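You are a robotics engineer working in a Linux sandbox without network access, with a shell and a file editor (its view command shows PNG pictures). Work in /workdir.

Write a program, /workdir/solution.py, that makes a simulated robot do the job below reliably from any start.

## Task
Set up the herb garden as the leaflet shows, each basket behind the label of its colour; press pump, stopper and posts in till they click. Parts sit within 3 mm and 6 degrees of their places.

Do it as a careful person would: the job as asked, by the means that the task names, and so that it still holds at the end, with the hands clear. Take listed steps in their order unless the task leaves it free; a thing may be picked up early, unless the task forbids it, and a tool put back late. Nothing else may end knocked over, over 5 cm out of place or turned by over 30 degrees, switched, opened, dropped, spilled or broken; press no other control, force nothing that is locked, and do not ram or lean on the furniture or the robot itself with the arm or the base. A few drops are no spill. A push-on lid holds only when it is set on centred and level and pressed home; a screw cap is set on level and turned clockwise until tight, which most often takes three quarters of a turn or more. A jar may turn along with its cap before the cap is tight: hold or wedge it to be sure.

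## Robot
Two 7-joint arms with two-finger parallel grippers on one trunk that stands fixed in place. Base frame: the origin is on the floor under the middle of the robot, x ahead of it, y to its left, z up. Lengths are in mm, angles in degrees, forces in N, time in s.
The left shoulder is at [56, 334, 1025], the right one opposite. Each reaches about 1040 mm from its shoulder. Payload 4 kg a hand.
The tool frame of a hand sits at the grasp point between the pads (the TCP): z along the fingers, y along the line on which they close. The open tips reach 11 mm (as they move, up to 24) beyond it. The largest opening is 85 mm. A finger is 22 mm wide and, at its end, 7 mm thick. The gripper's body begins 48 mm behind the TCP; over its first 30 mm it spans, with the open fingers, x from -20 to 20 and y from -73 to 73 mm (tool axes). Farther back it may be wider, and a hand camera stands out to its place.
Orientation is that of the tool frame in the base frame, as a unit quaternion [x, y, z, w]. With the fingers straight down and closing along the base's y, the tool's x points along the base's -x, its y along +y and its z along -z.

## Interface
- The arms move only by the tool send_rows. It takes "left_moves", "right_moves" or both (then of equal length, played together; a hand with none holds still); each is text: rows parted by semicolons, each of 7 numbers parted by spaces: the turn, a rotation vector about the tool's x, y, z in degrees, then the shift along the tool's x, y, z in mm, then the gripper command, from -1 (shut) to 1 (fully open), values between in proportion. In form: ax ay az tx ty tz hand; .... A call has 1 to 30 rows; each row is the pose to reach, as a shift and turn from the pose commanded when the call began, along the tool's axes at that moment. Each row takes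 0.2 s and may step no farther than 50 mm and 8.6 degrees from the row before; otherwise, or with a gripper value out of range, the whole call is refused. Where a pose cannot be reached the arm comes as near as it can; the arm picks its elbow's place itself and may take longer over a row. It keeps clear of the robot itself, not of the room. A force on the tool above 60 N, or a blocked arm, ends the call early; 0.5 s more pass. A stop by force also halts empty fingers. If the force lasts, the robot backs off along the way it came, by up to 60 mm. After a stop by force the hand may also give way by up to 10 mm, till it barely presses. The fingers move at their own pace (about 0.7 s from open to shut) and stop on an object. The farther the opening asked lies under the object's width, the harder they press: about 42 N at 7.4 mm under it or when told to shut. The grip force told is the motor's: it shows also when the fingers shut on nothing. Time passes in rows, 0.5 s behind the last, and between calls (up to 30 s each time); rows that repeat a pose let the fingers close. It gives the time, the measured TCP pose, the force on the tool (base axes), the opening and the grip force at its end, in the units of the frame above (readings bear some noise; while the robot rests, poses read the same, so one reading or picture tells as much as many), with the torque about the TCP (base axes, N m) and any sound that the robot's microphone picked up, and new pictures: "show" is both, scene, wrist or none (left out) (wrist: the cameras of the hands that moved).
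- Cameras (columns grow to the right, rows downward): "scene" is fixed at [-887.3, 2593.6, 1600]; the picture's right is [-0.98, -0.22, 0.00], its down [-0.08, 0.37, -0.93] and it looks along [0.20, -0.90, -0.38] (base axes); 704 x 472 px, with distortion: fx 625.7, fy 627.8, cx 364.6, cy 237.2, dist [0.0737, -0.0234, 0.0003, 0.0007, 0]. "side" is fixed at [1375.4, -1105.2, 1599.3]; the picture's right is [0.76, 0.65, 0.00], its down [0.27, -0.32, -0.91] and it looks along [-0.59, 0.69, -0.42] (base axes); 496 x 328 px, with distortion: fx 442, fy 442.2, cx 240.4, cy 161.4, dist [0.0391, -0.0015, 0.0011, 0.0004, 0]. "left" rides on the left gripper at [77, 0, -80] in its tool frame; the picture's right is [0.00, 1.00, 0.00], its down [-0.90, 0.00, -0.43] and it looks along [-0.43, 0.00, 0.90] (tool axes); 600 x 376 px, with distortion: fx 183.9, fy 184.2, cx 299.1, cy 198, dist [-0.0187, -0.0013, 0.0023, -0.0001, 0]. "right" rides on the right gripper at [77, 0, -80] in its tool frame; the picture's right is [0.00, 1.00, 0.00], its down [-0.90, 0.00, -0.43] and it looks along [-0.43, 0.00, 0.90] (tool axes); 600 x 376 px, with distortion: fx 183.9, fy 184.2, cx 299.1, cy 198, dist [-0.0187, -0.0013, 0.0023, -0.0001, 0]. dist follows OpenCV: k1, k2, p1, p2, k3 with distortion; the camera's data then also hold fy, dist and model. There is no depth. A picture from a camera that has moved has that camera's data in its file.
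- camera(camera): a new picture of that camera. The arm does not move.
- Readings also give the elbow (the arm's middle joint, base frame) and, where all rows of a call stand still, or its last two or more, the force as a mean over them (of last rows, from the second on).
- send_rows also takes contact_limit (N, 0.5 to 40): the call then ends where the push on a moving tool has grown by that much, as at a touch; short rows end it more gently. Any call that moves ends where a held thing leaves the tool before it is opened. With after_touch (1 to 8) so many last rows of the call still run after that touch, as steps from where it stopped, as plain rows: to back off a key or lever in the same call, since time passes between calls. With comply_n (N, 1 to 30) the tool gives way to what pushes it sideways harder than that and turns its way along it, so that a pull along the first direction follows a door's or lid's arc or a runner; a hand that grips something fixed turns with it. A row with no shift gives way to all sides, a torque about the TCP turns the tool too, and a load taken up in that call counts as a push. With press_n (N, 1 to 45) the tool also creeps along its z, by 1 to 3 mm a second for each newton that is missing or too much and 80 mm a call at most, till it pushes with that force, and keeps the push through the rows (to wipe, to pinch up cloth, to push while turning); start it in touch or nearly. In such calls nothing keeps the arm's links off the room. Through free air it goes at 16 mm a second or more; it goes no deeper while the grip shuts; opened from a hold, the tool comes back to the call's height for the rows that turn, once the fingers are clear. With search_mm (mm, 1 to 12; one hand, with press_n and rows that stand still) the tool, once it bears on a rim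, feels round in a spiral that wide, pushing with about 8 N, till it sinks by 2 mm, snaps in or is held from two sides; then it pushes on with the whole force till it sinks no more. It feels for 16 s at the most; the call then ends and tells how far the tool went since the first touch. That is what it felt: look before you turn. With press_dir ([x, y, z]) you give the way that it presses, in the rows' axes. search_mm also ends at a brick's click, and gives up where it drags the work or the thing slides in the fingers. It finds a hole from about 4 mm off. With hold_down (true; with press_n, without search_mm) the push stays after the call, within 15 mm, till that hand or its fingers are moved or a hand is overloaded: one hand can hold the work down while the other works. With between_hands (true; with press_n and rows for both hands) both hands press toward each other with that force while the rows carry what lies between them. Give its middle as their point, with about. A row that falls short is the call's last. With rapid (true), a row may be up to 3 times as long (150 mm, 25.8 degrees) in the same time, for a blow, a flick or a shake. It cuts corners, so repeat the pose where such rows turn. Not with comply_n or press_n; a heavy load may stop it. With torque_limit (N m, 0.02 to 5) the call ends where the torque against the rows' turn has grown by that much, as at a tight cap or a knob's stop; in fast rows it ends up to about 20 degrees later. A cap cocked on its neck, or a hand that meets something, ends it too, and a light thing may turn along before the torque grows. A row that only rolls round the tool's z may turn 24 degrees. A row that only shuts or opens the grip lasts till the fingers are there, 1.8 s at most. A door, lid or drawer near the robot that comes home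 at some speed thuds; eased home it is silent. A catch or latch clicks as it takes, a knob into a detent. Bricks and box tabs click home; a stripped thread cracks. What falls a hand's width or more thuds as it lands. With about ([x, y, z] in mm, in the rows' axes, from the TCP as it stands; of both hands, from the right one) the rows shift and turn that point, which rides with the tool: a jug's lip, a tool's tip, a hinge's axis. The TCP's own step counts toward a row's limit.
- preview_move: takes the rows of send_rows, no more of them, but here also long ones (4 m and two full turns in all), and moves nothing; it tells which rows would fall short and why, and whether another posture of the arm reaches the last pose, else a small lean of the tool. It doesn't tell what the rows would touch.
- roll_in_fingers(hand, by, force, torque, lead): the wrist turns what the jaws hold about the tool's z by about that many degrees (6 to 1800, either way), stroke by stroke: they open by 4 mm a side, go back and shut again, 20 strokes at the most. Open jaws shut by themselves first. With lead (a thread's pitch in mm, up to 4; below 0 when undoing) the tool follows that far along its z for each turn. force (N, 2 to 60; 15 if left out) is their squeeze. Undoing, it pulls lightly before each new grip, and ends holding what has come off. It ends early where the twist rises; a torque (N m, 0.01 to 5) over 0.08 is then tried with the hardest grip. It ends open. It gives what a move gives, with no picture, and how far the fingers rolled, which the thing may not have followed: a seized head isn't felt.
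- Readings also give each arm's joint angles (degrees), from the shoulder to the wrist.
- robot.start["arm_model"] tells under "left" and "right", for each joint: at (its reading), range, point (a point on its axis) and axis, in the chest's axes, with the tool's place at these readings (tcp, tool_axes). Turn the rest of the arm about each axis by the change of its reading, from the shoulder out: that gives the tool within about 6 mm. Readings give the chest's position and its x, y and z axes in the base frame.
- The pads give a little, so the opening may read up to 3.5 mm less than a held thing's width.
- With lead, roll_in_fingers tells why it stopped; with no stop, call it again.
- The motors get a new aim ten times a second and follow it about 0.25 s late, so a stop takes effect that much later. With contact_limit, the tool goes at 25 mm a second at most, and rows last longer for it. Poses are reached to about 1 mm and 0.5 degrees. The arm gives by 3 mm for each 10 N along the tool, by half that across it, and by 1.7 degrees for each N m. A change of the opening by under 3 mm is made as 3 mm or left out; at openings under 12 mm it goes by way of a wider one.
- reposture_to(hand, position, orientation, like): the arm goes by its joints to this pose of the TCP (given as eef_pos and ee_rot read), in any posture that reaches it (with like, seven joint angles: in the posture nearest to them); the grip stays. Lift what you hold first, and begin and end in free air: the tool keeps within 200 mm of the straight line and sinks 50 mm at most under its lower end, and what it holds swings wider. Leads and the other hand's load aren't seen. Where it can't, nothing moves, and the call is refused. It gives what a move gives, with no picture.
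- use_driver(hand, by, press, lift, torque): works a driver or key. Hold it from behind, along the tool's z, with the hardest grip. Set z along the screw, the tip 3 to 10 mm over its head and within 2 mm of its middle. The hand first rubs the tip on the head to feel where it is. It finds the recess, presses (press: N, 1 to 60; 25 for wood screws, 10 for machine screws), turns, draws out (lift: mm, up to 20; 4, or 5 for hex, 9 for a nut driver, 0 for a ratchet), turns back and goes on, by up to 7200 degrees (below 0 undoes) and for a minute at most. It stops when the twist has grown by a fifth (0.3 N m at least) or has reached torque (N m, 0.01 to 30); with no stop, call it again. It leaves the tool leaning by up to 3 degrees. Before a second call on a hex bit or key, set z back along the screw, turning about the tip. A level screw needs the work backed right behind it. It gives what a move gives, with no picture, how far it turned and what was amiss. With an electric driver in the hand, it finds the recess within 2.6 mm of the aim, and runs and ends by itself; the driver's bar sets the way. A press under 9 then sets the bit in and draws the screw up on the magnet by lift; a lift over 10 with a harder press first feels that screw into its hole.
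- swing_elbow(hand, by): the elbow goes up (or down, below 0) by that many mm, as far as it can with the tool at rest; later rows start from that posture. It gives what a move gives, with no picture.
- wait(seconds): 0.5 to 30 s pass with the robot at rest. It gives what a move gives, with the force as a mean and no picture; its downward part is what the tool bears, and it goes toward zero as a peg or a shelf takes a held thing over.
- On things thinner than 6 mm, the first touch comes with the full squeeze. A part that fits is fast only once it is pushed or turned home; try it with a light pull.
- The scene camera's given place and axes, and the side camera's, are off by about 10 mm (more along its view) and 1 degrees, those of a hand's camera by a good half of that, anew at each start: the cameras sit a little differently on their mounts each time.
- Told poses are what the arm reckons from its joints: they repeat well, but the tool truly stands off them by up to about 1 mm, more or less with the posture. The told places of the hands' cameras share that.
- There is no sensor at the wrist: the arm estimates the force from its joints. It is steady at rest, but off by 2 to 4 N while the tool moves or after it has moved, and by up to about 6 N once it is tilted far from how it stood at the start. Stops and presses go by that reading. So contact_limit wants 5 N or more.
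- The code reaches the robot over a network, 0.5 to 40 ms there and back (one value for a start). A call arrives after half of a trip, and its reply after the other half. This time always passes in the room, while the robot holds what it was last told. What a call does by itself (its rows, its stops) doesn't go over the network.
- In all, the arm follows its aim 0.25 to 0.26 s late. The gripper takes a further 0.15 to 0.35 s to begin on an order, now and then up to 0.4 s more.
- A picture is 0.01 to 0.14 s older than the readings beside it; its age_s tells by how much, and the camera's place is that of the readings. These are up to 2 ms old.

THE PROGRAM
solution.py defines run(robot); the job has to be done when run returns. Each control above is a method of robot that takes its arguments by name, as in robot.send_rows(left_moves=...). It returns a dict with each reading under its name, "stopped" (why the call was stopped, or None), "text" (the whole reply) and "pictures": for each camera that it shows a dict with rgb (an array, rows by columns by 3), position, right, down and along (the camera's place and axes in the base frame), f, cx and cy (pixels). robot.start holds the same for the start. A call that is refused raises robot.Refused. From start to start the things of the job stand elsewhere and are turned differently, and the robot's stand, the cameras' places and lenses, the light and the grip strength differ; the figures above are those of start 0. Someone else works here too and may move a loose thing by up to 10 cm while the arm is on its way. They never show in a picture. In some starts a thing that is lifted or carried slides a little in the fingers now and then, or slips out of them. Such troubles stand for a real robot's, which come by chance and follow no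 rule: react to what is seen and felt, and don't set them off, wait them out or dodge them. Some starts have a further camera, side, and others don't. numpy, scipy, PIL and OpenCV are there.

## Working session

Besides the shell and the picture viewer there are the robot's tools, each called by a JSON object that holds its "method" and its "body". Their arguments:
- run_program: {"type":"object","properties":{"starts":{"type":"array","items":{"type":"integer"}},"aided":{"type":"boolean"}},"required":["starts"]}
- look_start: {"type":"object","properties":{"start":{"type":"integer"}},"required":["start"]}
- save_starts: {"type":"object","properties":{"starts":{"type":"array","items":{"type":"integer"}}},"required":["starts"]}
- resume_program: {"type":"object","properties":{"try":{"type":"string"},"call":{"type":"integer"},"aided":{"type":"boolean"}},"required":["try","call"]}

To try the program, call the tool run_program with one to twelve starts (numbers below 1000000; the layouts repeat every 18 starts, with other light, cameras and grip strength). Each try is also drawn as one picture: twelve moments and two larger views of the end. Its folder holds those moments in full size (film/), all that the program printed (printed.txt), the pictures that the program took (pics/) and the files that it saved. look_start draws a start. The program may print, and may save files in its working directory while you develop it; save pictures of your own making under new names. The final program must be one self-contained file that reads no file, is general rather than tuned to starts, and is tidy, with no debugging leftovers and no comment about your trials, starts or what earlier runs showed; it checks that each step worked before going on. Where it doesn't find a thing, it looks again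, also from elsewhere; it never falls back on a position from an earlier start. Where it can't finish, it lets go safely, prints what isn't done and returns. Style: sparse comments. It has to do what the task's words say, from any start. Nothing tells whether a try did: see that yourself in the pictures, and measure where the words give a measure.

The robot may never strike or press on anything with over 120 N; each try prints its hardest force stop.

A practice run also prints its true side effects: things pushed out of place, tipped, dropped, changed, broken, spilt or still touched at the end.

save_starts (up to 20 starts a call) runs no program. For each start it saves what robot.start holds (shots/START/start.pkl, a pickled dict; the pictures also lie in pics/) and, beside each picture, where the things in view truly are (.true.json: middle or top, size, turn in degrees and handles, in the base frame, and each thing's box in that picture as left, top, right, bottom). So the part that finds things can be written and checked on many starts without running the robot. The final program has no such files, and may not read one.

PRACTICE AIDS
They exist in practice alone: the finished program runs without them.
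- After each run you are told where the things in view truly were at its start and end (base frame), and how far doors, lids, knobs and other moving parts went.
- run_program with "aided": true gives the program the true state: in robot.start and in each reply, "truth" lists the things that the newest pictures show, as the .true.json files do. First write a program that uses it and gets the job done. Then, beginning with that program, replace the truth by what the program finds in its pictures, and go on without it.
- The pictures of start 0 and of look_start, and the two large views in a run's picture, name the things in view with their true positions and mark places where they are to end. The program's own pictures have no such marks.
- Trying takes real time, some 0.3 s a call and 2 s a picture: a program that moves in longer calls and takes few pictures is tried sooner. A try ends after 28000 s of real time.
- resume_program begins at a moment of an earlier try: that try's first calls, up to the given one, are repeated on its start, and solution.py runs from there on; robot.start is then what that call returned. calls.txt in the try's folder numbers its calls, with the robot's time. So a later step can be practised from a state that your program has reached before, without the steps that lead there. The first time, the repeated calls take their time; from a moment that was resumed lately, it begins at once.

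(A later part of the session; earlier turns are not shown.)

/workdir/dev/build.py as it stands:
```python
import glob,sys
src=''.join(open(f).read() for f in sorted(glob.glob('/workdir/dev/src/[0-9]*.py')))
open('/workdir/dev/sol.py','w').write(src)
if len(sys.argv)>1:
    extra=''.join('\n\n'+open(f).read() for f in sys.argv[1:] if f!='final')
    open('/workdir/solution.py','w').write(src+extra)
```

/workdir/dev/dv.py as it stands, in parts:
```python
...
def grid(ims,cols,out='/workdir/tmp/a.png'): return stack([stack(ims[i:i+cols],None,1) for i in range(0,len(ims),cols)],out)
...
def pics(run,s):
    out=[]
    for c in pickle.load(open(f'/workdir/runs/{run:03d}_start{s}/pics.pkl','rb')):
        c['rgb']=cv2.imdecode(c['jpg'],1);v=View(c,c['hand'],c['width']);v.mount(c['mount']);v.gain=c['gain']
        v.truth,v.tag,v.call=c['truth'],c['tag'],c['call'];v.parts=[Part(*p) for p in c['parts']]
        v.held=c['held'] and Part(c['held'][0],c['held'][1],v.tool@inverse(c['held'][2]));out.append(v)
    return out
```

```bash
cd /workdir; cat dev/src/40_view.py dev/src/50_fit.py dev/src/55_find.py; cat dev/dv.py dev/t_plan.py dev/ed.py
```

```text
# ---------------------------------------------------------------- pictures

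BOARD_RGB = vec(220, 200, 158)


def above(value, limit, soft):
    return np.clip(0.5 + (value - limit) / (2 * soft), 0, 1)


# By log lightness, log red / green and log blue / green, in a picture balanced on the board.
COLOUR_RULES = {
    "green": lambda l, r, b: above(-r, 0.15, 0.12) * above(-b, 0.3, 0.15),
    "purple": lambda l, r, b: above(r, 0.18, 0.1) * above(b, 0.2, 0.15),
    "blue": lambda l, r, b: above(-r, 0.16, 0.1) * above(b, 0.12, 0.1),
    "yellow": lambda l, r, b: above(-b, 0.7, 0.15) * above(r, -0.05, 0.1),
    "gold": lambda l, r, b: above(-b, 0.62, 0.15) * above(r, 0.1, 0.1),
    "brown": lambda l, r, b: above(-l, -4.6, 0.2) * above(r, 0.22, 0.08) * above(r + b, -0.13, 0.08) * above(-b, 0.05, 0.1),
    "black": lambda l, r, b: above(-l, -4.75, 0.25) * above(-np.abs(r), -0.24 - 0.15 * (l < 3.6), 0.08) * above(b, -0.45, 0.15),
    "grey": lambda l, r, b: above(-l, -5.1, 0.15) * above(-np.abs(r), -0.15, 0.07) * above(-np.abs(b), -0.2, 0.08),
    "white": lambda l, r, b: above(l, 4.85, 0.2) * above(b + 0.3 * np.maximum(5.3 - l, 0), -0.12, 0.06) * above(-np.abs(r), -0.2, 0.08),
    "clear": lambda l, r, b: above(l, 4.85, 0.2) * above(-np.abs(b - 0.03), -0.2, 0.06) * above(-np.abs(r + 0.08), -0.12, 0.04),
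}


def sample(image, pixels):
    """Bilinear values of an image at pixels of any shape (..., 2)."""
    count = pixels.size // 2
    flat = np.zeros((count // 512 + 1, 512, 2), np.float32)
    flat.reshape(-1, 2)[:count] = pixels.reshape(-1, 2)
    values = cv2.remap(image, flat, None, cv2.INTER_LINEAR, borderMode=cv2.BORDER_REPLICATE)
    return values.reshape(-1, *image.shape[2:])[:count].reshape(pixels.shape[:-1] + image.shape[2:])


class View:
    """One picture of a hand's camera."""

    def __init__(self, picture, hand, opening):
        self.hand, self.opening = hand, opening
        self.rgb = np.asarray(picture["rgb"])[..., :3]
        self.focal = vec(picture["f"], picture.get("fy", picture["f"]))
        self.middle = vec(picture["cx"], picture["cy"])
        self.lens = np.resize(np.asarray(picture.get("dist", [0]), float), 5)
        axes = np.column_stack([picture["right"], picture["down"], picture["along"]])
        self.camera = pose(picture["position"], Rotation.from_matrix(axes).as_matrix())
        self.tool = self.camera @ inverse(CAMERA_MOUNT)
        self.smooth = cv2.GaussianBlur(self.rgb.astype(np.float32), (0, 0), 0.6)
        self.links = finger_links(opening)
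        self.gain = np.ones(3)
        self.maps = {}

    def mount(self, error):
        """Sets the camera off its nominal mount by a shift and a turn along the tool's axes."""
        self.camera = self.tool @ pose(CAMERA_MOUNT[:3, 3] + error[:3], turn(error[3:6]) @ CAMERA_MOUNT[:3, :3])

    @property
    def eye(self):
        return self.camera[:3, 3]

    def project(self, P):
        q = to_local(self.camera, P)
        depth = np.maximum(q[..., 2], 1e-3)
        a, b = np.clip(q[..., 0] / depth, -2.6, 2.6), np.clip(q[..., 1] / depth, -2, 2)
        k1, k2, p1, p2, _ = self.lens
        r = a * a + b * b
        k = 1 + k1 * r + k2 * r * r
        flat = np.stack([a * k + 2 * p1 * a * b + p2 * (r + 2 * a * a),
                         b * k + p1 * (r + 2 * b * b) + 2 * p2 * a * b], -1)
        return flat * self.focal + self.middle

    def directions(self, pixels):
        """Rays through pixels, in the camera's axes."""
        K = vec([self.focal[0], 0, self.middle[0]], [0, self.focal[1], self.middle[1]], Z)
        flat = cv2.undistortPoints(np.vstack([pixels, (0, 0)]).astype(float)[:, None], K, self.lens)[:-1, 0]
        return np.column_stack([flat, np.ones(len(flat))])

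    def framed(self, pixels, border=2):
        return ((pixels >= border) & (pixels <= vec(*self.rgb.shape[1::-1]) - 1 - border)).all(-1)

    def behind_fingers(self, P, grow=1.0):
        eye = to_local(self.tool, self.eye)
        way = to_local(self.tool, P) - eye
        hidden = np.zeros(P.shape[:-1], bool)
        for frame, box in self.links:
            t0, t1 = box.span(to_local(frame, eye), way @ frame[:3, :3], grow)
            hidden |= (t0 < t1) & (t0 < 1) & (t1 > 0)
        return hidden

    def sees(self, P, others=()):
        seen = self.framed(self.project(P))
        if seen.any():
            Q = P[seen]
            hidden = self.behind_fingers(Q)
            way = unit(Q - self.eye)
            for part in others:
                near = norm(np.cross(way, part.centre - self.eye)) < part.shape.radius + 3
                if near.any():
                    hidden[near] |= part.hides(self.eye, Q[near])
            seen[seen] = ~hidden
        return seen

    def outline(self, T, solids):
        """The mask of the pixels that these solids cover."""
        mask = np.zeros(self.rgb.shape[:2], np.uint8)
        for solid in solids:
            corners = to_world(T, solid.hull())
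            points = corners[:, None] + np.linspace(0, 1, 5)[:, None, None, None] * (corners - corners[:, None])
            points = points[to_local(self.camera, points)[..., 2] > 5]
            if len(points) > 2:
                cv2.fillConvexPoly(mask, cv2.convexHull(np.round(self.project(points)).astype(np.int32)), 1)
        return cv2.dilate(mask, np.ones((3, 3))) > 0

    def fingers(self):
        return np.any([self.outline(self.tool @ frame, [box]) for frame, box in self.links], axis=0)

    def ranges(self, part):
        """The flat indices of the pixels that show a part, and its distance in each."""
        key = part.kind, part.T.tobytes()
        if key not in self.maps:
            solids = part.shape.solids[part.kind == "board":]
            rows, columns = np.nonzero(self.outline(part.T, solids))
            rays = unit(self.directions(np.column_stack([columns, rows]))) @ self.camera[:3, :3].T
            far = Shape(solids, part.shape.holes).hits(to_local(part.T, self.eye), rays @ part.T[:3, :3], 1.5)[0]
            self.maps[key] = (rows * self.rgb.shape[1] + columns)[np.isfinite(far)], far[np.isfinite(far)]
        return self.maps[key]

    @staticmethod
    def features(rgb):
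        q = np.log(rgb + 10)
        return q.mean(-1), q[..., 0] - q[..., 1], q[..., 2] - q[..., 1]

    def likeness(self, colour):
        """For each pixel, from 0 to 1, how well it matches the colour."""
        if colour not in self.maps:
            rule = COLOUR_RULES.get(colour, lambda l, r, b: np.ones_like(l))
            self.maps[colour] = rule(*self.features(self.smooth * self.gain)).astype(np.float32)
        return self.maps[colour]


def board_gain(views):
    """The factors that give the board its usual colour in these pictures."""
    P = vec(*itertools.product(range(540, 800, 13), range(-290, 300, 20), [BOARD_Z]))
    rgb = np.vstack([sample(view.smooth, view.project(P[view.sees(P)])) for view in views])
    _, red, blue = View.features(rgb)
    rgb = rgb[(np.abs(red - 0.12) < 0.2) & (np.abs(blue + 0.3) < 0.24)]
    if len(rgb) < 50:
        return np.ones(3)
    return BOARD_RGB / np.median(rgb[rgb.sum(1) >= np.percentile(rgb.sum(1), 25)], axis=0)


# ---------------------------------------------------------------- fitting a part to pictures

def own_edges(shape, eye, step):
    """The edges seen from eye: points, tangents, the outside's side (+1, -1 or 0) and the solid."""
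    lines = [s.edges(eye, step) for s in shape.solids + shape.holes + shape.marks]
    P, tangent = np.vstack([p for p, _ in lines]), np.vstack([t for _, t in lines])
    way = P - eye
    seen = (shape.hits(eye, way, -0.3)[0] > 1) & (np.abs(angle(way, tangent) - 90) < 78)
    P, tangent, way = P[seen], tangent[seen], way[seen]
    across = unit(np.cross(way, tangent))
    (t_left, left), (t_right, right) = (shape.hits(eye, way + 0.5 * side * across) for side in (1, -1))
    side = np.isinf(t_left).astype(int) - np.isinf(t_right)
    seen, solid = np.isfinite(np.minimum(t_left, t_right)), np.where(t_left < t_right, left, right)
    flat = norm(across[:, :2]) if isinstance(shape.solids[0], Cone) else np.abs(across[:, :2]).sum(1)
    P -= ((solid == 0) * side * shape.rounding * (flat + np.abs(across[:, 2]) - 1))[:, None] * across
    return P[seen], tangent[seen], side[seen], solid[seen]


class Edges:
    """A part's expected edges in some pictures, and the steps of colour found across them."""

    def __init__(self, part, views, others, reach):
        offsets = np.arange(-reach - 2, reach + 2.1, 0.5)
        rows = [self.in_view(part, view, others, offsets) for view in views]
        self.slope, self.offset, self.strength, outer, colour = (np.concatenate(column) for column in zip(*rows))
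        share = np.bincount(colour, minlength=1) / max(len(colour), 1)
        self.weight = np.where(outer, 1, 0.4) * np.clip(0.3 / share[colour], 1, 4)

    @staticmethod
    def in_view(part, view, others, offsets):
        shape, T = part.shape, part.T
        step = max(2.2 * norm(part.centre - view.eye) / view.focal[0], shape.radius / 30)
        P, tangent, side, solid = own_edges(shape, to_local(T, view.eye), step)
        P, tangent = to_world(T, P), tangent @ T[:3, :3].T
        keep = view.sees(P, others) & ((side != 0) | (part.kind != "dome"))
        P, tangent, side, solid = P[keep], tangent[keep], side[keep], solid[keep]
        pixel = view.project(P)
        jacobian = np.stack([view.project(P + 0.1 * axis) - pixel for axis in (X, Y, Z)], -1) / 0.1
        along = unit(np.einsum("nij,nj->ni", jacobian, tangent))
        normal = along[:, ::-1] * [-1, 1] * np.where(side == 0, 1, side)[:, None]
        line = pixel[:, None] + offsets[:, None] * normal[:, None]
        rgb = sum(sample(view.smooth, line + k * along[:, None]) for k in (-0.8, 0, 0.8)) / 3
        change = norm(rgb[:, 4:-2] - rgb[:, 2:-4])
        before, peak, after = change[:, :-2], change[:, 1:-1], change[:, 2:]
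        is_peak = (peak > before) & (peak >= after)
        offset = offsets[4:-4] + 0.25 * (before - after) / np.minimum(before - 2 * peak + after, -1e-6) * is_peak
        match = np.zeros(line.shape[:2])
        for i, colour in enumerate(part.colours):
            match[solid == i] = sample(view.likeness(colour), line[solid == i])
        inner, outer = match[:, :-8], match[:, 8:]
        gate = np.where(side[:, None] == 0, np.maximum(inner, outer), inner)
        faint = 2 + 0.04 * rgb[:, 4:-4].mean(-1)
        strength = is_peak * peak ** 2 / (peak ** 2 + faint ** 2) * (0.15 + 0.85 * gate)
        strength *= np.sqrt(peak / np.maximum(peak.max(1, keepdims=True, initial=0), 1e-6))
        push = np.einsum("ni,nij->nj", normal, jacobian)
        slope = np.hstack([push, np.radians(np.cross(P - part.centre, push))])
        return slope, offset, strength, side != 0, np.array([part.colours.index(c) for c in part.colours])[solid]

    def agreement(self, move=np.zeros(6), width=0.7):
        miss = self.offset - (self.slope @ move)[:, None]
        return self.strength * np.exp(-0.5 * (miss / width) ** 2), miss


def moved(part, move):
    """The part's pose after a shift and a turn about its middle."""
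    R = turn(move[3:])
    return pose(part.centre + move[:3] + R @ (part.T[:3, 3] - part.centre), R @ part.T[:3, :3])


def freedom(shift=(0, 0, 0), tilt=(0, 0, 0), R=np.eye(3)):
    """Columns: the shifts and turns along R's axes by which a pose is in doubt."""
    return np.kron(np.eye(2), R) * np.r_[shift, tilt]


def refine(part, views, others, doubt, widths=(2.5, 1.3, 0.7)):
    """The part, moved so that its edges lie on those in the pictures, and how well they do."""
    total = np.zeros(doubt.shape[1])
    for width in widths:
        edges = Edges(part, views, others, int(2 * width + 2))
        slope, step = edges.slope @ doubt, np.zeros(len(total))
        for _ in range(6):
            weight, miss = edges.agreement(doubt @ step, width)
            weight /= (weight.sum(1, keepdims=True) + 0.15) * 3 * width ** 2
            stiffness = (slope.T * weight.sum(1)) @ slope + np.eye(len(step))
            step += np.linalg.solve(stiffness, slope.T @ (weight * miss).sum(1) - total - step)
        total += step
        part = part.at(moved(part, doubt @ step))
    best = edges.agreement(doubt @ step)[0].max(1, initial=0)
    part.count = len(best)
    part.score = np.average(np.r_[best, 0], weights=np.r_[edges.weight, 2])
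    part.spread = np.sqrt(np.diag(doubt @ np.linalg.inv(stiffness) @ doubt.T))
    return part


# ---------------------------------------------------------------- finding a part

WORK_SPACE = vec((470, -640, TABLE_Z - 4), (920, 640, 876))
LOOK_ALIKE = [{"white", "clear"}, {"white", "grey"}, {"grey", "black"}, {"yellow", "gold"}]
# The ways that a part may rest, as turns about its own x and y.
ATTITUDES = {
    "tank": [(0, 0)],
    "deck": [(0, 0), (0, 165)],
    "bar": [(0, 0), (0, 22), (0, 90), (0, 180)],
    "pump": [(0, 0), (0, 90), (90, 0)],
    "stopper": [(0, 0), (0, 60), (0, 120), (0, 180)],
    "basket": [(0, 0), (0, 30), (0, 75), (0, 180)],
    "plug": [(0, 0), (0, 25), (0, 86), (0, 180)],
    "dome": [(0, 0), (0, 25), (0, 90), (0, 180)],
    "post": [(0, 0), (0, 90)],
}


class Volume:
    """A box of space, cut into cells on which the pictures vote by colour."""

    CELL = 4.0

    def __init__(self, views, low, high):
        axes = [np.arange(a, b, self.CELL, dtype=np.float32) for a, b in zip(low, high)]
        self.views, self.low, self.size = views, vec(*low), tuple(map(len, axes))
        cells = np.stack(np.meshgrid(*axes, indexing="ij"), -1).reshape(-1, 3)
        self.rays = []
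        for view in views:
            pixel = np.round(view.project(cells)).astype(np.int32)
            index = (pixel[:, 1] * view.rgb.shape[1] + pixel[:, 0]) * view.framed(pixel, 1)
            self.rays.append((index, norm(cells - view.eye).astype(np.float16)))

    def votes(self, colour, known):
        yes, count = np.zeros((2, np.prod(self.size)), np.float32)
        for view, (index, far) in zip(self.views, self.rays):
            free = np.where(view.fingers, 0, 9999).astype(np.float32).ravel()
            free[0] = 0
            for part in known:
                pixels, distance = view.ranges(part)
                alike = any(c == colour or {c, colour} in LOOK_ALIKE for c in part.colours)
                free[pixels] = 0 if alike else np.minimum(free[pixels], distance)
            seen = far < free.take(index)
            yes += seen * view.likeness(colour).take(index)
            count += seen
        return (yes / (count + 0.15 * len(self.views))).reshape(self.size)

    def guesses(self, part, known, places):
        """Poses of the part that fit the votes: at the best few places, several ways to rest."""
        shape, votes = part.shape, self.votes(part.key_colour, known)
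        stride = 2 if part.kind in ("tank", "deck", "bar") else 1
        coarse = votes[::stride, ::stride, ::stride]
        around = ndimage.uniform_filter(coarse, (25, 25, 1) if stride > 1 else (17, 17, 1))
        best = np.argsort(around - coarse, axis=None)[:12000 if stride > 1 else 3000]
        cells = np.column_stack(np.unravel_index(best, coarse.shape)) * stride
        margin = int((2 * shape.radius + 10) / self.CELL)
        votes = np.pad(votes, margin, "edge")
        steps = np.array(votes.strides) // votes.itemsize
        start, anchors = ((cells + margin) @ steps)[:, None], self.low + cells * self.CELL
        starts, scores = [], []
        for tilt in ATTITUDES[part.kind]:
            inside, outside, anchor = template(part.kind, tilt)
            for yaw in yaws(part.kind, tilt):
                R = turn(yaw * Z) @ turn((*tilt, 0))
                within, without = (votes.take(start + np.round((P - anchor) @ R.T / self.CELL).astype(int) @ steps).mean(1)
                                   for P in (inside, outside))
                foot = anchors[:, 2] + ((shape.hull - anchor) @ R[2]).min()
                sunk = np.abs(foot - BOARD_Z) if part.kind == "tank" else TABLE_Z - foot
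                scores.append(within - without - 0.02 * np.maximum(sunk - 3, 0))
                starts.append((tilt, yaw, pose(-R @ anchor, R)))
        scores, found = np.array(scores), []
        first, apart = scores.max(), 45 if part.kind in ("pump", "post") else 90
        for _ in range(places):
            top = scores.max()
            if top < max(0.5 * first, 0.04):
                break
            near = np.flatnonzero(norm(anchors - anchors[scores.max(0).argmax()]) < np.clip(shape.radius, 22, 40))
            taken = []
            for i in np.argsort(-scores[:, near].max(1)):
                tilt, yaw, T = starts[i]
                j = near[scores[i, near].argmax()]
                if scores[i, j] > 0.65 * top and all(t != tilt or abs((y - yaw + 180) % 360 - 180) >= apart for t, y in taken):
                    taken.append((tilt, yaw))
                    found.append(shifted(T, anchors[j]))
            scores[:, near] = -1
        return found


def yaws(kind, tilt):
    if kind == "tank":
        return range(-40, 41, 4)
    if kind in ROUND and tilt[1] % 180 == 0:
        return [0]
    symmetric = kind in ("pump", "bar") and tilt[1] % 180 == tilt[0] == 0
    return range(0, 180 if symmetric else 360, {"deck": 6, "bar": 5, "post": 6}.get(kind, 15))


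@functools.cache
def template(kind, tilt):
    """Points just inside and just outside the sides of the part's key colour, and a point well within."""
    part = Part(kind, "green")
    body = Shape([s for s, c in zip(part.shape.solids, part.colours) if c == part.key_colour][:1 if kind == "deck" else 3])
    P = body.centre + (body.size + 14) * np.random.default_rng(0).uniform(-0.5, 0.5, (20000, 3))
    anchor = body.centre
    if kind == "tank":
        anchor, P[:, 2] = vec(25, 118, 61), 61
    distance = body.distance(P)
    normal = unit(np.stack([body.distance(P + 0.01 * axis) - distance for axis in (X, Y, Z)], -1))
    facing = normal @ turn((*tilt, 0)).T
    shell = (distance > 3) & (distance < 7) & (np.abs(facing[:, 2]) < 0.5)
    picks = np.concatenate([np.flatnonzero(shell & (facing @ side > 0.7))[:24] for side in (X, Y, -X, -Y)])
    return (P - (distance + 3)[:, None] * normal)[picks], P[picks], anchor


def support_gap(part, known):
    """How far the part floats over what could bear it; below 0 where it sinks in."""
    P = to_world(part.T, part.shape.skin)
    gaps = [P[:, 2].min() - TABLE_Z]
    for other in known:
        if other.kind in ("board", "tank", "deck", "bar"):
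            walls = other.shape.walls[:1] if other.kind == "board" else other.shape.walls
            gaps += [wall.distance(to_local(other.T, P)).min() for wall in walls]
    return min(gaps)


def merit(fit, known):
    gap = 0 if fit.kind == "tank" else abs(support_gap(fit, known))
    return (fit.score - 0.2 - 0.04 * max(gap - 2.5, 0)) * np.sqrt(fit.count)


def levelled(fit, views, known):
    """The fit set flat on one of its faces, where the pictures bear that out."""
    up = fit.T[2, :3]
    flat = np.round(up) * (Z if fit.kind in ROUND else 1)
    if flat.any() and angle(up, flat) < 12:
        start = fit.at(moved(fit, np.r_[0, 0, 0, rotvec_of(swing(fit.T[:3, :3] @ flat, Z))]))
        level = refine(start, views, known, freedom((3, 3, 3), (0, 0, 3)), (1.3, 0.7))
        if level.score > 0.93 * fit.score:
            return level
    return fit


def find(part, volume, known, places=3, guesses=()):
    """The pose of the part that suits the pictures best, as a fit; None if nothing has its colour."""
    doubt, rough = freedom((6, 6, 6), (10, 10, 10)), []
    for T in [*guesses, *volume.guesses(part, known, places)]:
        views = sorted(volume.views, key=lambda view: norm(view.eye - T[:3, 3]))[:9]
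        rough.append(refine(part.at(T), views[::1 + len(views) // 6], known, doubt, (4, 2.5, 1.5)))
    rough.sort(key=lambda fit: -merit(fit, known))
    distinct = [fit for i, fit in enumerate(rough) if all(misplacement(fit, other.T) > 3 for other in rough[:i])]
    fits = [refine(fit, volume.views, known, doubt) for fit in distinct[:4]]
    if not fits:
        return None
    return levelled(max(fits, key=lambda fit: merit(fit, known)), volume.views, known)
import sys,os,pickle,glob,time;sys.path.insert(0,'/workdir/dev')
os.system('python /workdir/dev/build.py')
from sol import *
import sol
from PIL import Image
np.set_printoptions(suppress=True,linewidth=170,precision=2)
_L,_X,_k=pickle.load(open('/workdir/tmp/fing3.pkl','rb'));CAL=dict(zip(_k,_X))
def mkview(c,s,hand=None,w=None):
    v=View(c,hand or c['hand'],w or c['width']);v.truth=c.get('truth');v.tag=c.get('tag')
    if (s,v.hand) in CAL: v.mount(CAL[s,v.hand])
    return v
def views(run,s): return [mkview(c,s) for c in pickle.load(open(f'/workdir/runs/{run:03d}_start{s}/views.pkl','rb'))]
KIND={'garden tank':'tank','water pump':'pump','grow deck':'deck','filler stopper':'stopper','basil basket':'basket','thyme basket':'basket','dill basket':'basket','peat plug':'plug','clear dome':'dome','lamp post':'post','light bar':'bar','garden board':'board'}
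COL={'basil basket':'green','thyme basket':'purple','dill basket':'yellow'}
def tpose(t):
    k=KIND[t['name']];R=turn(Z*(t['yaw']+90));c=vec(*t['centre'])
    if k=='board': return pose((c[0],c[1],720),R)
    if k=='pump' and 80<t['tilt']<100: R=R@turn(-90*Y)
    T=pose(c-R@SHAPES[k].centre,R)
    if t['tilt']==0: T[2,3]=t['foot_top_z'][0]
    return T
def stack(ims,out=None,ax=0):
    o=1-ax;w=max(i.shape[o] for i in ims);pad=lambda i:[(0,3),(0,w-i.shape[1]),(0,0)] if ax==0 else [(0,w-i.shape[0]),(0,3),(0,0)]
    im=np.concatenate([np.pad(i,pad(i)) for i in ims],ax)
    if out: Image.fromarray(im).save(out)
    return im
def grid(ims,cols,out='/workdir/tmp/a.png'): return stack([stack(ims[i:i+cols],None,1) for i in range(0,len(ims),cols)],out)
def crop(v,uv,half,size,dots=(),gam=.7,text=''):
    S=size/(2*half);g=(np.arange(size)+.5)/S-half
    mx,my=np.meshgrid((uv[0]+g).astype(np.float32),(uv[1]+g).astype(np.float32))
    im=cv2.remap(v.rgb,mx,my,cv2.INTER_CUBIC);im=np.ascontiguousarray((255*(im/255)**gam).astype(np.uint8))
    for pts,col in dots:
        for p in pts:
            q=((p-uv+half)*S-.5)
            if abs(q).max()<5000: cv2.circle(im,(int(q[0]*16),int(q[1]*16)),16,col,-1,cv2.LINE_AA,4)
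    if text: cv2.putText(im,text,(2,12),0,.42,(255,0,0))
    return im
def overlay(v,kind,T,size=300,text='',step=None):
    sh=SHAPES[kind];P,t,o=own_edges(sh,to_local(T,v.eye),step or max(2.5,sh.radius/15));P=to_world(T,P);k=~v.behind_fingers(P)
    uv=v.project(P);h=v.project(to_world(T,sh.hull));c=(h.min(0)+h.max(0))/2
    return crop(v,c,min(np.ptp(h,axis=0).max()*.6+3,300),size,[(uv[k&(o!=0)],(255,0,0)),(uv[k&(o==0)],(0,255,255))],text=text)
def overlay(v,kind,T,size=300,text='',step=None,others=()):
    sh=SHAPES[kind];P,t,o,_=own_edges(sh,to_local(T,v.eye),step or max(2.5,sh.radius/15));P=to_world(T,P);k=v.sees(P,others)
    uv=v.project(P);h=v.project(to_world(T,sh.hull));c=(h.min(0)+h.max(0))/2
    return crop(v,c,min(np.ptp(h,axis=0).max()*.6+3,300),size,[(uv[k&(o!=0)],(255,0,0)),(uv[k&(o==0)],(0,255,255))],text=text)
def scene(V):
    tr={}
    for v in V:
        for t in v.truth or []: tr[(t['name'],tuple(t['centre']))]=t
    out=[]
    for t in tr.values():
        if t['name'] in KIND:
            p=Part(KIND[t['name']],COL.get(t['name']),tpose(t));p.truth=t;out.append(p)
    return out
def balance(V,S=None):
    for h in HANDS:
        W=[v for v in V if v.hand==h]
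        if W:
            g=board_gain(W)
            for v in W: v.gain=g;v.maps={}
SURV=[(9,s) for s in(0,1,3,4,7,8,11,13,15,17)]
def pics(run,s):
    out=[]
    for c in pickle.load(open(f'/workdir/runs/{run:03d}_start{s}/pics.pkl','rb')):
        c['rgb']=cv2.imdecode(c['jpg'],1);v=View(c,c['hand'],c['width']);v.mount(c['mount']);v.gain=c['gain']
        v.truth,v.tag,v.call=c['truth'],c['tag'],c['call'];v.parts=[Part(*p) for p in c['parts']]
        v.held=c['held'] and Part(c['held'][0],c['held'][1],v.tool@inverse(c['held'][2]));out.append(v)
    return out
from dv import *
import json
def layout(s):
    if os.path.exists(f'/workdir/tmp/det{s}.pkl'):
        S=[Part(*a) for a in pickle.load(open(f'/workdir/tmp/det{s}.pkl','rb'))];return S[1:]+S[:1]
    tr={}
    for k in range(s,78,18):
      for f in glob.glob(f'/workdir/shots/{k}/pics/*.true.json'):
        for t in json.load(open(f))['things']:
            if t['name'] in KIND and not any(n==t['name'] and norm(vec(*c)-t['centre'])<8 for n,c in tr): tr[t['name'],tuple(t['centre'])]=t
    S=[]
    for t in tr.values():
        p=Part(KIND[t['name']],COL.get(t['name']),tpose(t));p.truth=t;c=p.centre
        if t['tilt'] and p.kind in('plug','dome','bar'):
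            R=turn(t['tilt']*X) if p.kind!='bar' else p.T[:3,:3]@turn(-t['tilt']*Y)
            if p.kind=='plug' and t['tilt']>80: R=turn(t['tilt']*Y*(1 if s==7 else 0)+t['tilt']*X*(s!=7))
            p.T=pose(c-R@p.shape.centre,R)
        S.append(p)
    if not any(p.kind=='board' for p in S):
        y=max(p.centre[1] for p in S if p.kind=='post')+398;S.append(Part('board',None,pose((670,y,720))))
    B=[p for p in S if p.kind=='board'][0]
    return [p for p in S if p.kind!='tank']+[Part('tank',None,B.T@pose((84,0,12)))]
def desc(h,T): return '%s tilt%d tw%d d%d'%(h[0],angle(T[:3,2],-Z)*np.sign(T[2,0]+.01),twist_of(h,T)[0],norm(wrist_of(h,T)))
if __name__=='__main__':
  print(len(hand_points(40)),(hand_points(40)[:,1][:PAD_POINTS+2].round()).tolist()[-6:],{k:len(grasps(k)[0]) for k in HOLDS})
  for s in map(int,sys.argv[1:]):
    S=layout(s);tk=S[-1].T;dk=tk@pose((0,0,58));t0=time.time();out=[]
    steps=[('pump',None,tk@pose((*CRADLE,6))),('deck',None,dk),('stopper',None,dk@pose((*FILLER_SEAT,5)))]
    for k,z in(('basket',-25),('plug',-21),('dome',14)): steps+=[(k,c if k=='basket' else None,dk@pose((*at,z))) for c,at in zip(BASKET_COLOURS,BASKET_SEATS)]
    steps+=[('post',None,tk@pose((*at,47))) for at in POST_SEATS]+[('bar',None,tk@pose((0,0,168)))]
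    for k,c,goal in steps:
        txt=''
        for n in range(5):
            C=[(route(p,goal,[o for o in S if o is not p]),p) for p in S if p.kind==k and p.colour==c and not p.placed]
            C=[x for x in C if x[0]]
            if not C: txt+=' NONE';break
            L,p=min(C,key=lambda x:x[0].cost);G=inverse(p.T)@L.pick;ob=[o for o in S if o is not p]
            cs,tl=stances(k,L.target,G[None],vec(L.width),ob,[L.hand])
            pts=np.vstack([hand_points(round(L.width)),np.c_[to_local(G,p.shape.skin),0*p.shape.skin[:,0]]])
            w=way(L.hand,L.pick,tl[0,0],pts,ob)
            txt+=' [%.0f %s > %s %s]'%(L.cost,desc(L.hand,L.pick),desc(L.hand,tl[0,0])[2:],'NOWAY' if w is None else 'z%d'%max(T[2,3] for T in w))
            p.T=L.target
            if L.last: p.T=goal;p.placed=True;break
        if len(sys.argv)<4 or 'NO' in txt or txt.count('[')>(3 if k=='pump' else 1) or L.cost>27: print('  ',k,txt)
    print('start',s,len(S),'%.0fs'%(time.time()-t0))
import glob
class F:
    def __init__(s,n): s.p=n if '.' in n else glob.glob('/workdir/dev/src/%s*'%n)[0];s.s=open(s.p).read()
    def rep(s,a,b):
        assert s.s.count(a)==1,(s.s.count(a),a)
        s.s=s.s.replace(a,b);s.save()
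    def span(s,a,b,new):
        assert s.s.count(a)==1,(s.s.count(a),a)
        i=s.s.index(a);j=s.s.index(b,i) if b else len(s.s)
        s.s=s.s[:i]+new+s.s[j:];s.save()
    def save(s): open(s.p,'w').write(s.s)
```

```bash
cd /workdir; grep -n "stop \|: " runs/025_start3/printed.txt | grep -v "snap$" | cut -c1-260 | head -30; echo; for s in 1 3 8; do echo == $s; grep -h "inhand" runs/025_start$s/printed.txt | sed 's/.*\] \([a-z]*\) 0\./\1 0./' | cut -c1-70 | paste - - ; done
```

```text
3:[56 p16 138s] stock [] steps left 15 {'left': (array([-7.5,  1.5, -0.4,  0.2, -0.1,  0.2]), array([1. , 1. , 0.9])), 'right': (array([-3.5, -1.4, -6.5, -0.1, -0. ,  0.1]), array([0.9, 0.9, 0.8]))}
25:stopper: the fingers missed the stopper
61:[311 p76 589s]     grip 22.6: 22.8 f 1.3
69:[339 p83 647s]     grip 22.9: 23.2 f 0.2
70:[343 p83 655s]     grip 22.6: 23.2 f 0.6
71:[347 p83 663s]     grip 22.2: 22.8 f 1.8
79:[375 p90 716s]     grip 22.9: 23.6 f 0.0
80:[379 p90 722s]     grip 22.6: 22.8 f 0.8
81:[383 p90 727s]     grip 22.2: 23.2 f 0.7
82:[387 p90 732s]     grip 21.9: 22.8 f 1.6
97:[448 p104 846s]     grip 43.6: 44.0 f 1.3
98:[452 p104 855s]     grip 43.2: 44.0 f 0.2
99:[456 p104 864s]     grip 42.9: 44.0 f 1.8
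100:[460 p104 873s]     grip 42.5: 43.6 f 2.6
108:[491 p111 930s]     grip 43.6: 44.4 f 2.8

== 1
pump 0.79/122 TRUE[ 0.5 -1.  -0.4] tilt 90/90	pump 0.68/129 TRUE[ 0.8 -1.2 -0.4] tilt 0/0
deck 0.69/309 TRUE[-0.4  0.8 -0.4] tilt 1/0	stopper 0.48/59 TRUE[ 0.8  1.5 -0.9] tilt 0/1
basket 0.70/242 TRUE[ 1.1  0.9 -0.2] tilt 0/0	basket 0.68/223 TRUE[-0.   0.2 -0.2] tilt 1/1
basket 0.73/224 TRUE[-1.2 -0.8 -0.6] tilt 0/1	plug 0.53/90 TRUE[ 0.2  1.6 -0.3] tilt 1/0
plug 0.46/35 TRUE[-2.2  0.2 -0.2] tilt 1/1	plug 0.47/34 TRUE[-1.3 -0.2 -0.2] tilt 0/1
dome 0.50/186 TRUE[ 1.1  0.7 -0.5] tilt 1/1	dome 0.88/180 TRUE[0.6 1.4 0. ] tilt 1/1
dome 0.42/207 TRUE[ 0.1  0.2 -3. ] tilt 10/1	post 0.73/60 TRUE[-0.2  1.3  0.4] tilt 0/1
post 0.58/76 TRUE[-1.   0.1  0.4] tilt 1/0	bar 0.90/462 TRUE[2.  0.5 0.1] tilt 0/0
== 3
pump 0.77/124 TRUE[ 0.   0.8 -0.6] tilt 0/0	deck 0.74/238 TRUE[1.1 0.1 0.2] tilt 1/0
stopper 0.67/55 TRUE[1.9 0.9 0.5] tilt 1/0	basket 0.75/213 TRUE[0.3 1.2 0.8] tilt 0/0
basket 0.68/236 TRUE[ 0.8  2.  -0.1] tilt 1/0	basket 0.69/234 TRUE[0.5 1.5 0.5] tilt 0/0
plug 0.44/28 TRUE[-0.2  1.6  1.1] tilt 1/1	plug 0.51/75 TRUE[1.2 1.4 0.4] tilt 1/1
plug 0.59/69 TRUE[0.9 1.  0.2] tilt 1/1	dome 0.59/202 TRUE[ 0.7 -1.1 -0.3] tilt 0/0
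dome 0.81/190 TRUE[ 0.9 -1.2 -0.4] tilt 0/0	dome 0.64/185 TRUE[ 0.8  1.4 -0.2] tilt 1/1
post 0.68/62 TRUE[0.4 1.5 0.3] tilt 0/0	post 0.55/83 TRUE[0.5 1.1 0.8] tilt 1/0
bar 0.77/430 TRUE[ 0.4  0.6 -0.7] tilt 1/0	
== 8
pump 0.41/115 TRUE[-0.2 -0.   0.4] tilt 90/90	pump 0.76/137 TRUE[ 1.4  0.9 -0.2] tilt 0/0
deck 0.63/493 TRUE[-0.4  0.2  0. ] tilt 0/0	deck 0.70/263 TRUE[-1.2 -1.3 -0.3] tilt 0/0
stopper 0.54/65 TRUE[ 0.6 -0.5 -1.1] tilt 0/0	basket 0.63/260 TRUE[-0.2 -1.  -1. ] tilt 1/0
basket 0.63/266 TRUE[-0.4 -1.3 -0.3] tilt 1/0	basket 0.67/262 TRUE[-1.  -0.5  0.2] tilt 0/0
plug 0.57/108 TRUE[-0.1 -1.1  0.8] tilt 0/0	plug 0.52/106 TRUE[-0.5 -1.  -0.2] tilt 1/0
plug 0.48/41 TRUE[-0.3 -1.3 -0.3] tilt 0/0	dome 0.61/205 TRUE[-0.9  0.1 -0.3] tilt 0/0
dome 0.70/253 TRUE[-0.2 -1.4 -0.7] tilt 0/0	dome 0.44/224 TRUE[ 0.2 -1.4 -1.2] tilt 7/0
post 0.46/77 TRUE[-0.1 -1.3 -0. ] tilt 0/0	post 0.65/120 TRUE[-1.  -1.4 -0.7] tilt 0/0
bar 0.87/442 TRUE[-0.3  0.2  0.5] tilt 0/0	
```

```bash
cd /workdir; sed -n 17,34p runs/025_start3/printed.txt | cut -c1-220; ls runs/025_start3; grep -n "" runs/025_start3/calls.txt | sed -n 108,128p | cut -c1-250; grep -i "force\|N" runs/025_start3/calls.txt | grep -i "stop" | head
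```

```text
[97 p24 237s]    down left -0.4 xy [0.  0.8] load [ 0.2 -0.2  0.5] w 70.0 
[100 p25 242s]   picked c9 tilt29 tw1 d554 last w 50.0/50.0 f 33.4 [ 2 54  1 83 -1 13  0] deck 0.73/382 TRUE[1.4 0.1 0.2] tilt 0/0
[103 p26 249s]   inhand [ 0.2 -0.1  0.3] [ 0.1 -0.6 -0.1] deck 0.74/238 TRUE[1.1 0.1 0.2] tilt 1/0
[103 p26 249s]   over tilt30 tw27 d642 [ 34  57  16  59   0  38 -29] tank 0.66/45 err[-1.3 -0.1  0.2] tilt 0/0 yaw -90.1/-90
[105 p26 252s]    down left 2.6 xy [0.6 0.3] load [-0.1  0.1  4.7] w 50.0 
[115 p28 264s]   CONFIRM deck True [-0.3 -0.1 -0.1] mis 0.6 deck 0.67/971 err[-1.4 -0.  -0.3] tilt 0/0 yaw -90.2/-90
[121 p30 271s] INSPECT stopper left [646.5 280.7 742.4] err[-1.5 -0.3 -0.6] tilt 0/0 stopper 0.78/188
[126 p31 278s]    down left -0.2 xy [0.2 0.3] load [-1.4  2.  -0.9] w 33.6 
stopper: the fingers missed the stopper
[181 p47 343s] stock [] steps left 13 
[187 p49 358s] INSPECT stopper right [604.3 191.6 743.4] err[-1.7  0.6  0.4] tilt 0/0 stopper 0.83/180
[192 p50 365s]    down left -0.2 xy [-0.4  0.2] load [ 1.3 -1.1 -0.3] w 34.0 
[195 p51 372s]   picked c12 tilt20 tw1 d652 last w 14.4/14.0 f 34.6 [42 63 -5 57  5 40 -1] stopper 0.86/107 TRUE[ 0.4  1.7 -0.6] tilt 1/0
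[198 p52 380s]   inhand [0. 0. 0.] [ 0.  -0.4  0. ] stopper 0.67/55 TRUE[1.9 0.9 0.5] tilt 1/0
[198 p52 380s]   over tilt20 tw-9 d686 [24 62  2 41  2 57 -9] tank 0.46/133 deck 0.67/322 err[-1.5  1.4  1.1] tilt 0/0 yaw -90.0/-90
[202 p52 394s]    down left 3.7 xy [0.3 0.3] load [-1.6 -1.7  2.5] w 14.4 
[203 p52 399s]    bear [-4.8 -3.1  8.8] [780.  -28.7 834. ] [-0.2  0.  -9.6] 
[204 p52 404s]    bear [-7.8 -4.4 14.1] [780.  -28.6 833.9] [  0.   -0.1 -14.9] 
calls.txt
film
film.png
pics
pics.pkl
printed.txt
solution.py
108:108 162.4 s wait
109:109 163.9 s send_rows
110:110 164.0 s preview_move
111:111 165.9 s send_rows
112:112 165.9 s camera
113:113 166.0 s preview_move
114:114 168.1 s send_rows
115:115 168.1 s camera
116:116 169.3 s preview_move
117:117 171.6 s send_rows
118:118 171.7 s camera
119:119 171.7 s preview_move
120:120 173.2 s send_rows
121:121 173.3 s camera
122:122 173.9 s preview_move
123:123 175.7 s send_rows
124:124 175.8 s camera
125:125 176.5 s send_rows
126:126 178.6 s send_rows
127:127 180.0 s send_rows
128:128 181.0 s wait
```

```bash
cd /workdir; sed -n 35,200p runs/025_start3/printed.txt | grep -v "grip \|inhand\|INSPECT\|over tilt\|picked" | cut -c1-150
```

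```text
[205 p52 410s]    stop None heard snap
[205 p52 410s]    bear [-8.4 -3.8 24.9] [779.2 -28.8 832.4] [ -3.7  -2.5 -27. ] 
[206 p52 416s]    eased True [ 1.2 -0.9 -0.7] [779.6 -28.6 832.5]
[220 p55 435s]    down left -0.1 xy [ 0.2 -0.3] load [ 2.7 -0.9  0.2] w 57.2 
[230 p57 460s]    down left 3.4 xy [1.  0.5] load [-3.3 -0.8  3.9] w 35.6 
[240 p59 471s]   CONFIRM green basket True [ 0.9  0.5 -0.2] mis 1.0 basket 0.62/340 err[-1.2  1.1  0.1] tilt 0/0
[251 p62 487s]    down left -1.0 xy [0.  0.4] load [-0.5  0.3  0.1] w 57.2 
[259 p64 509s]    down left 2.7 xy [ 1. -0.] load [-1.9  0.4  2.8] w 36.8 
[269 p66 521s]   CONFIRM purple basket True [0.5 0.2 0.1] mis 0.7 basket 0.59/343 err[-1.3  0.9  0.5] tilt 1/0
[280 p69 534s]    down left -0.6 xy [-0.3 -0.4] load [-0.6 -0.7  1.4] w 56.8 
[288 p71 553s]    down left 2.7 xy [-0.  -0.2] load [0.1 0.8 3.1] w 36.8 
[298 p73 566s]   CONFIRM yellow basket True [-0.2  0.1  0.2] mis 0.4 basket 0.77/344 err[-1.1  0.6  1. ] tilt 1/0
[309 p76 586s]    down left 0.2 xy [-0.3  0.3] load [-0.6  0.7 -1.8] w 44.0 
[317 p78 606s]    down left 0.6 xy [0.1 0.3] load [ 0.7  0.2 -0.4] w 22.8 
[326 p80 624s]   CONFIRM plug True [-0.1  0.7  0.8] mis 1.2 plug 0.52/70 err[-0.8  0.7  1. ] tilt 1/0
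[337 p83 644s]    down left -0.5 xy [ 0.3 -0.2] load [ 1.2 -0.5 -0.8] w 44.8 
[353 p85 680s]    down left 0.9 xy [0.3 0.3] load [-0.8  0.8  2.6] w 22.8 
[362 p87 696s]   CONFIRM plug True [-0.   0.4  0.6] mis 1.0 plug 0.51/75 err[-1.1  0.6  0.5] tilt 1/0
[373 p90 714s]    down left -0.4 xy [-0.2 -0.3] load [-0.8  0.8 -1.1] w 44.4 
[393 p92 748s]    down left 0.0 xy [0.7 0. ] load [ 0.5 -0.1  0.4] w 22.8 
[402 p94 760s]   CONFIRM plug True [0.7 0.7 0.5] mis 1.2 plug 0.48/86 err[-1.2  0.5  1.5] tilt 1/0
[415 p97 786s]    down left -0.0 xy [ 0.6 -0.3] load [ 1.1 -0.5 -0.4] w 65.2 
[424 p99 808s]    down left 1.0 xy [ 0.4 -0.1] load [-0.2  0.4  1. ] w 44.8 
[433 p101 820s]   CONFIRM dome True [-1.1  0.   0.4] mis 1.4 dome 0.82/204 err[-1.3  0.  -0.8] tilt 1/0
[446 p104 841s]    down left -0.5 xy [0.1 0.3] load [-0.5 -0.8  1.5] w 65.2 
[466 p106 888s]    down left 1.9 xy [ 0.1 -0.4] load [ 0.  -1.   1.8] w 43.6 
[476 p108 907s]   CONFIRM dome True [-0.1 -1.   0.7] mis 1.3 dome 0.86/208 err[-1.4 -0.3 -0. ] tilt 1/0
[489 p111 926s]    down left -0.0 xy [-0.  -0.1] load [ 1.5  0.3 -1.1] w 65.2 
[497 p113 945s]    down left 0.5 xy [0.6 0.3] load [-0.3  0.1  2.3] w 44.4 
[506 p115 956s]   CONFIRM dome True [0.1 0.4 0.2] mis 0.5 dome 0.84/188 err[-1.5  0.6 -0.2] tilt 1/0
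[517 p118 972s]    down left 0.0 xy [ 0.7 -0.1] load [-0.4 -1.6 -0.9] w 35.2 
[526 p120 994s]    down left 4.4 xy [ 0.6 -0. ] load [-1.4 -2.   3.8] w 14.8 
[527 p120 1000s]    bear [-2.2 -2.4  8. ] [747.  151.6 894.4] [-1.2 -0.5 -9.6] 
[528 p120 1006s]    bear [-2.8 -2.9 11.5] [749.  153.5 894.1] [ -2.   -1.9 -14.7] 
[529 p120 1013s]    stop None heard snap
[529 p120 1013s]    bear [-4.4 -3.9 23.7] [746.4 151.5 892.9] [ -4.1  -4.5 -31.2] 
[530 p120 1020s]    eased True [-0.4 -2.3  0.8] [746.9 151.9 893.1]
[544 p123 1039s]    down left 0.3 xy [-0.6  0.1] load [ 1.1 -1.2 -0.4] w 35.2 
[553 p125 1059s]    down left 3.7 xy [-0.2  0.2] load [ 0.2 -0.6  5.3] w 14.8 
[554 p125 1064s]    bear [-0.1 -1.  11.2] [747.7 -84.3 897.3] [-0.2 -0.1 -9.6] 
[555 p125 1069s]    bear [-0.5 -0.9 17.8] [749.4 -84.  897.2] [ -2.1  -1.  -17.1] 
[556 p125 1074s]    stop None heard snap
[556 p125 1074s]    bear [-3.3 -1.6 26. ] [749.4 -84.  896. ] [ -3.4  -1.9 -24.8] 
[557 p125 1080s]    eased True [-0.7 -1.3  1.8] [748.8 -84.4 896.2]
[571 p128 1098s]    down left -0.5 xy [0.  0.4] load [-0.9  1.  -1. ] w 58.4 
[579 p130 1118s]    down left 2.6 xy [ 0.1 -0.1] load [-0.1 -4.2  3.4] w 44.0 
[589 p132 1132s]   CONFIRM bar True [ 0.4  0.  -0.9] mis 1.6 bar 0.79/1386 err[-0.8  1.3 -0.1] tilt 1/0 yaw -90.0/90
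[641 p148 1188s] stock [] steps left 0 
The herb garden is set up.
[643 p148 1195s] end cpu 103
```

```bash
cd /workdir/dev; cat > t_a.py <<'E'
from dv import *
V=pics(25,3)
ims=[]
for i in (28,29,30):
    v=V[i];print(i,v.tag,v.call,[(t['name'],t['centre']) for t in v.truth if 'stopper' in t['name']])
    ims.append(v.rgb)
grid(ims,2)
E
python t_a.py
```

```text
28 look 118 [('filler stopper', [648.0, 281.0, 743.0])]
29 look 121 [('filler stopper', [648.0, 281.0, 743.0])]
30 pick 124 [('filler stopper', [648.0, 281.0, 743.0])]
```

```bash
cd /workdir/dev; cat > t_a.py <<'E'
from dv import *
V=pics(25,3)
for i in range(28,50):
    v=V[i];print(i,v.tag,v.call,v.hand,[(t['centre']) for t in v.truth if 'stopper' in t['name']])
print(V[30].truth[0])
E
python t_a.py; sed -n 128,140p ../runs/025_start3/calls.txt
```

```text
28 look 118 left [[648.0, 281.0, 743.0]]
29 look 121 left [[648.0, 281.0, 743.0]]
30 pick 124 left [[648.0, 281.0, 743.0]]
31 look 134 left [[606.0, 191.0, 743.0]]
32 look 137 left [[606.0, 191.0, 743.0]]
33 look 140 left [[606.0, 191.0, 743.0]]
34 look 143 left [[606.0, 191.0, 743.0]]
35 look 146 left [[606.0, 191.0, 743.0]]
36 look 149 left [[606.0, 191.0, 743.0]]
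37 look 152 left [[606.0, 191.0, 743.0]]
38 look 155 left [[606.0, 191.0, 743.0]]
39 look 160 right [[606.0, 191.0, 743.0]]
40 look 163 right [[606.0, 191.0, 743.0]]
41 look 166 right [[606.0, 191.0, 743.0]]
42 look 169 right [[606.0, 191.0, 743.0]]
43 look 172 right [[606.0, 191.0, 743.0]]
44 look 175 right [[606.0, 191.0, 743.0]]
45 look 178 right [[606.0, 191.0, 743.0]]
46 look 181 right [[606.0, 191.0, 743.0]]
47 look 184 right [[606.0, 191.0, 743.0]]
48 look 187 right [[606.0, 191.0, 743.0]]
49 pick 190 right [[606.0, 191.0, 743.0]]
{'name': 'grow deck', 'centre': [753.0, 34.0, 804.0], 'size': [208.0, 106.0, 29.0], 'yaw': -90.0, 'tilt': 0, 'foot_top_z': [790.0, 819.0]}
128 181.0 s wait
129 182.1 s send_rows
130 183.2 s wait
131 184.7 s send_rows
132 184.8 s preview_move
133 186.7 s send_rows
134 186.7 s camera
135 186.8 s preview_move
136 188.5 s send_rows
137 188.6 s camera
138 188.6 s preview_move
139 190.2 s send_rows
140 190.2 s camera
```

View /workdir/tmp/a.png

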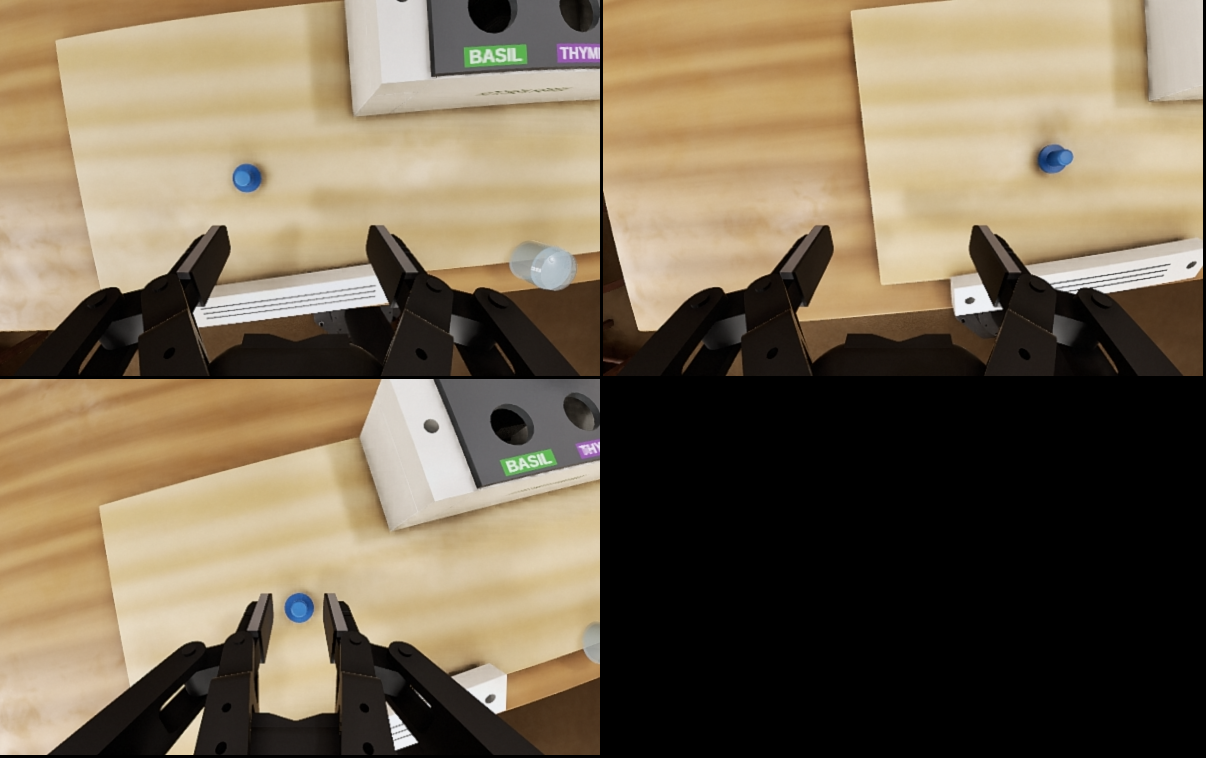

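```bash
cd /workdir; cat > solution.py <<'E'
def run(robot):
    print(robot.start["text"][:300])
E
```

```text
(no output)
```

{"method": "resume_program", "body": {"try": "runs/025_start3", "call": 210}}

```text
start 3: the program ran to its end; ended at 269 s after 0 calls; force stops 1, the hardest at 94 N; side effects: none; picture: runs/026_start3/film.png
truly, at the start (base frame, mm): grow deck middle [740.0, 315.0, 746.0], turned -90.0 degrees; basil basket middle [765.0, -225.0, 756.0], turned -90.0 degrees; peat plug middle [698.0, -132.0, 755.0], turned 96.0 degrees; clear dome middle [531.0, -14.0, 747.0], turned -55.0 degrees; thyme basket middle [765.0, -297.0, 756.0], turned -90.0 degrees; peat plug middle [845.0, -140.0, 743.0], turned -29.0 degrees; clear dome middle [595.0, -245.0, 747.0], turned -90.0 degrees; dill basket middle [783.0, -152.0, 756.0], turned -160.0 degrees; peat plug middle [682.0, -406.0, 743.0], turned -9.0 degrees; clear dome middle [598.0, -385.0, 747.0], turned -43.0 degrees; light bar middle [521.0, 254.0, 737.0], turned 94.0 degrees; water pump middle [631.0, 377.0, 745.0], turned -80.0 degrees; filler stopper middle [648.0, 281.0, 743.0], turned 117.0 degrees; lamp post middle [760.0, -363.0, 801.0], turned -90.0 degrees; lamp post middle [685.0, -363.0, 801.0], turned -90.0 degrees; garden board middle [670.0, 35.0, 735.0], turned -90.0 degrees
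truly, at the end (base frame, mm): grow deck middle [753.0, 35.0, 804.0], turned -90.0 degrees; basil basket middle [765.0, -225.0, 756.0], turned -90.0 degrees; peat plug middle [698.0, -132.0, 755.0], turned 96.0 degrees; clear dome middle [531.0, -14.0, 747.0], turned -55.0 degrees; thyme basket middle [765.0, -297.0, 756.0], turned -90.0 degrees; peat plug middle [845.0, -140.0, 743.0], turned -29.0 degrees; clear dome middle [595.0, -245.0, 747.0], turned -90.0 degrees; dill basket middle [783.0, -152.0, 756.0], turned -160.0 degrees; peat plug middle [682.0, -406.0, 743.0], turned -9.0 degrees; clear dome middle [598.0, -385.0, 747.0], turned -43.0 degrees; light bar middle [520.0, 254.0, 737.0], turned 94.0 degrees; water pump middle [776.0, 34.0, 756.0], turned 90.0 degrees; filler stopper middle [783.0, -29.0, 807.0], turned 94.0 degrees; lamp post middle [760.0, -363.0, 801.0], turned -90.0 degrees; lamp post middle [685.0, -363.0, 801.0], turned -90.0 degrees; garden tank middle [753.0, 34.0, 764.0], turned -90.0 degrees
every row is in reach
```

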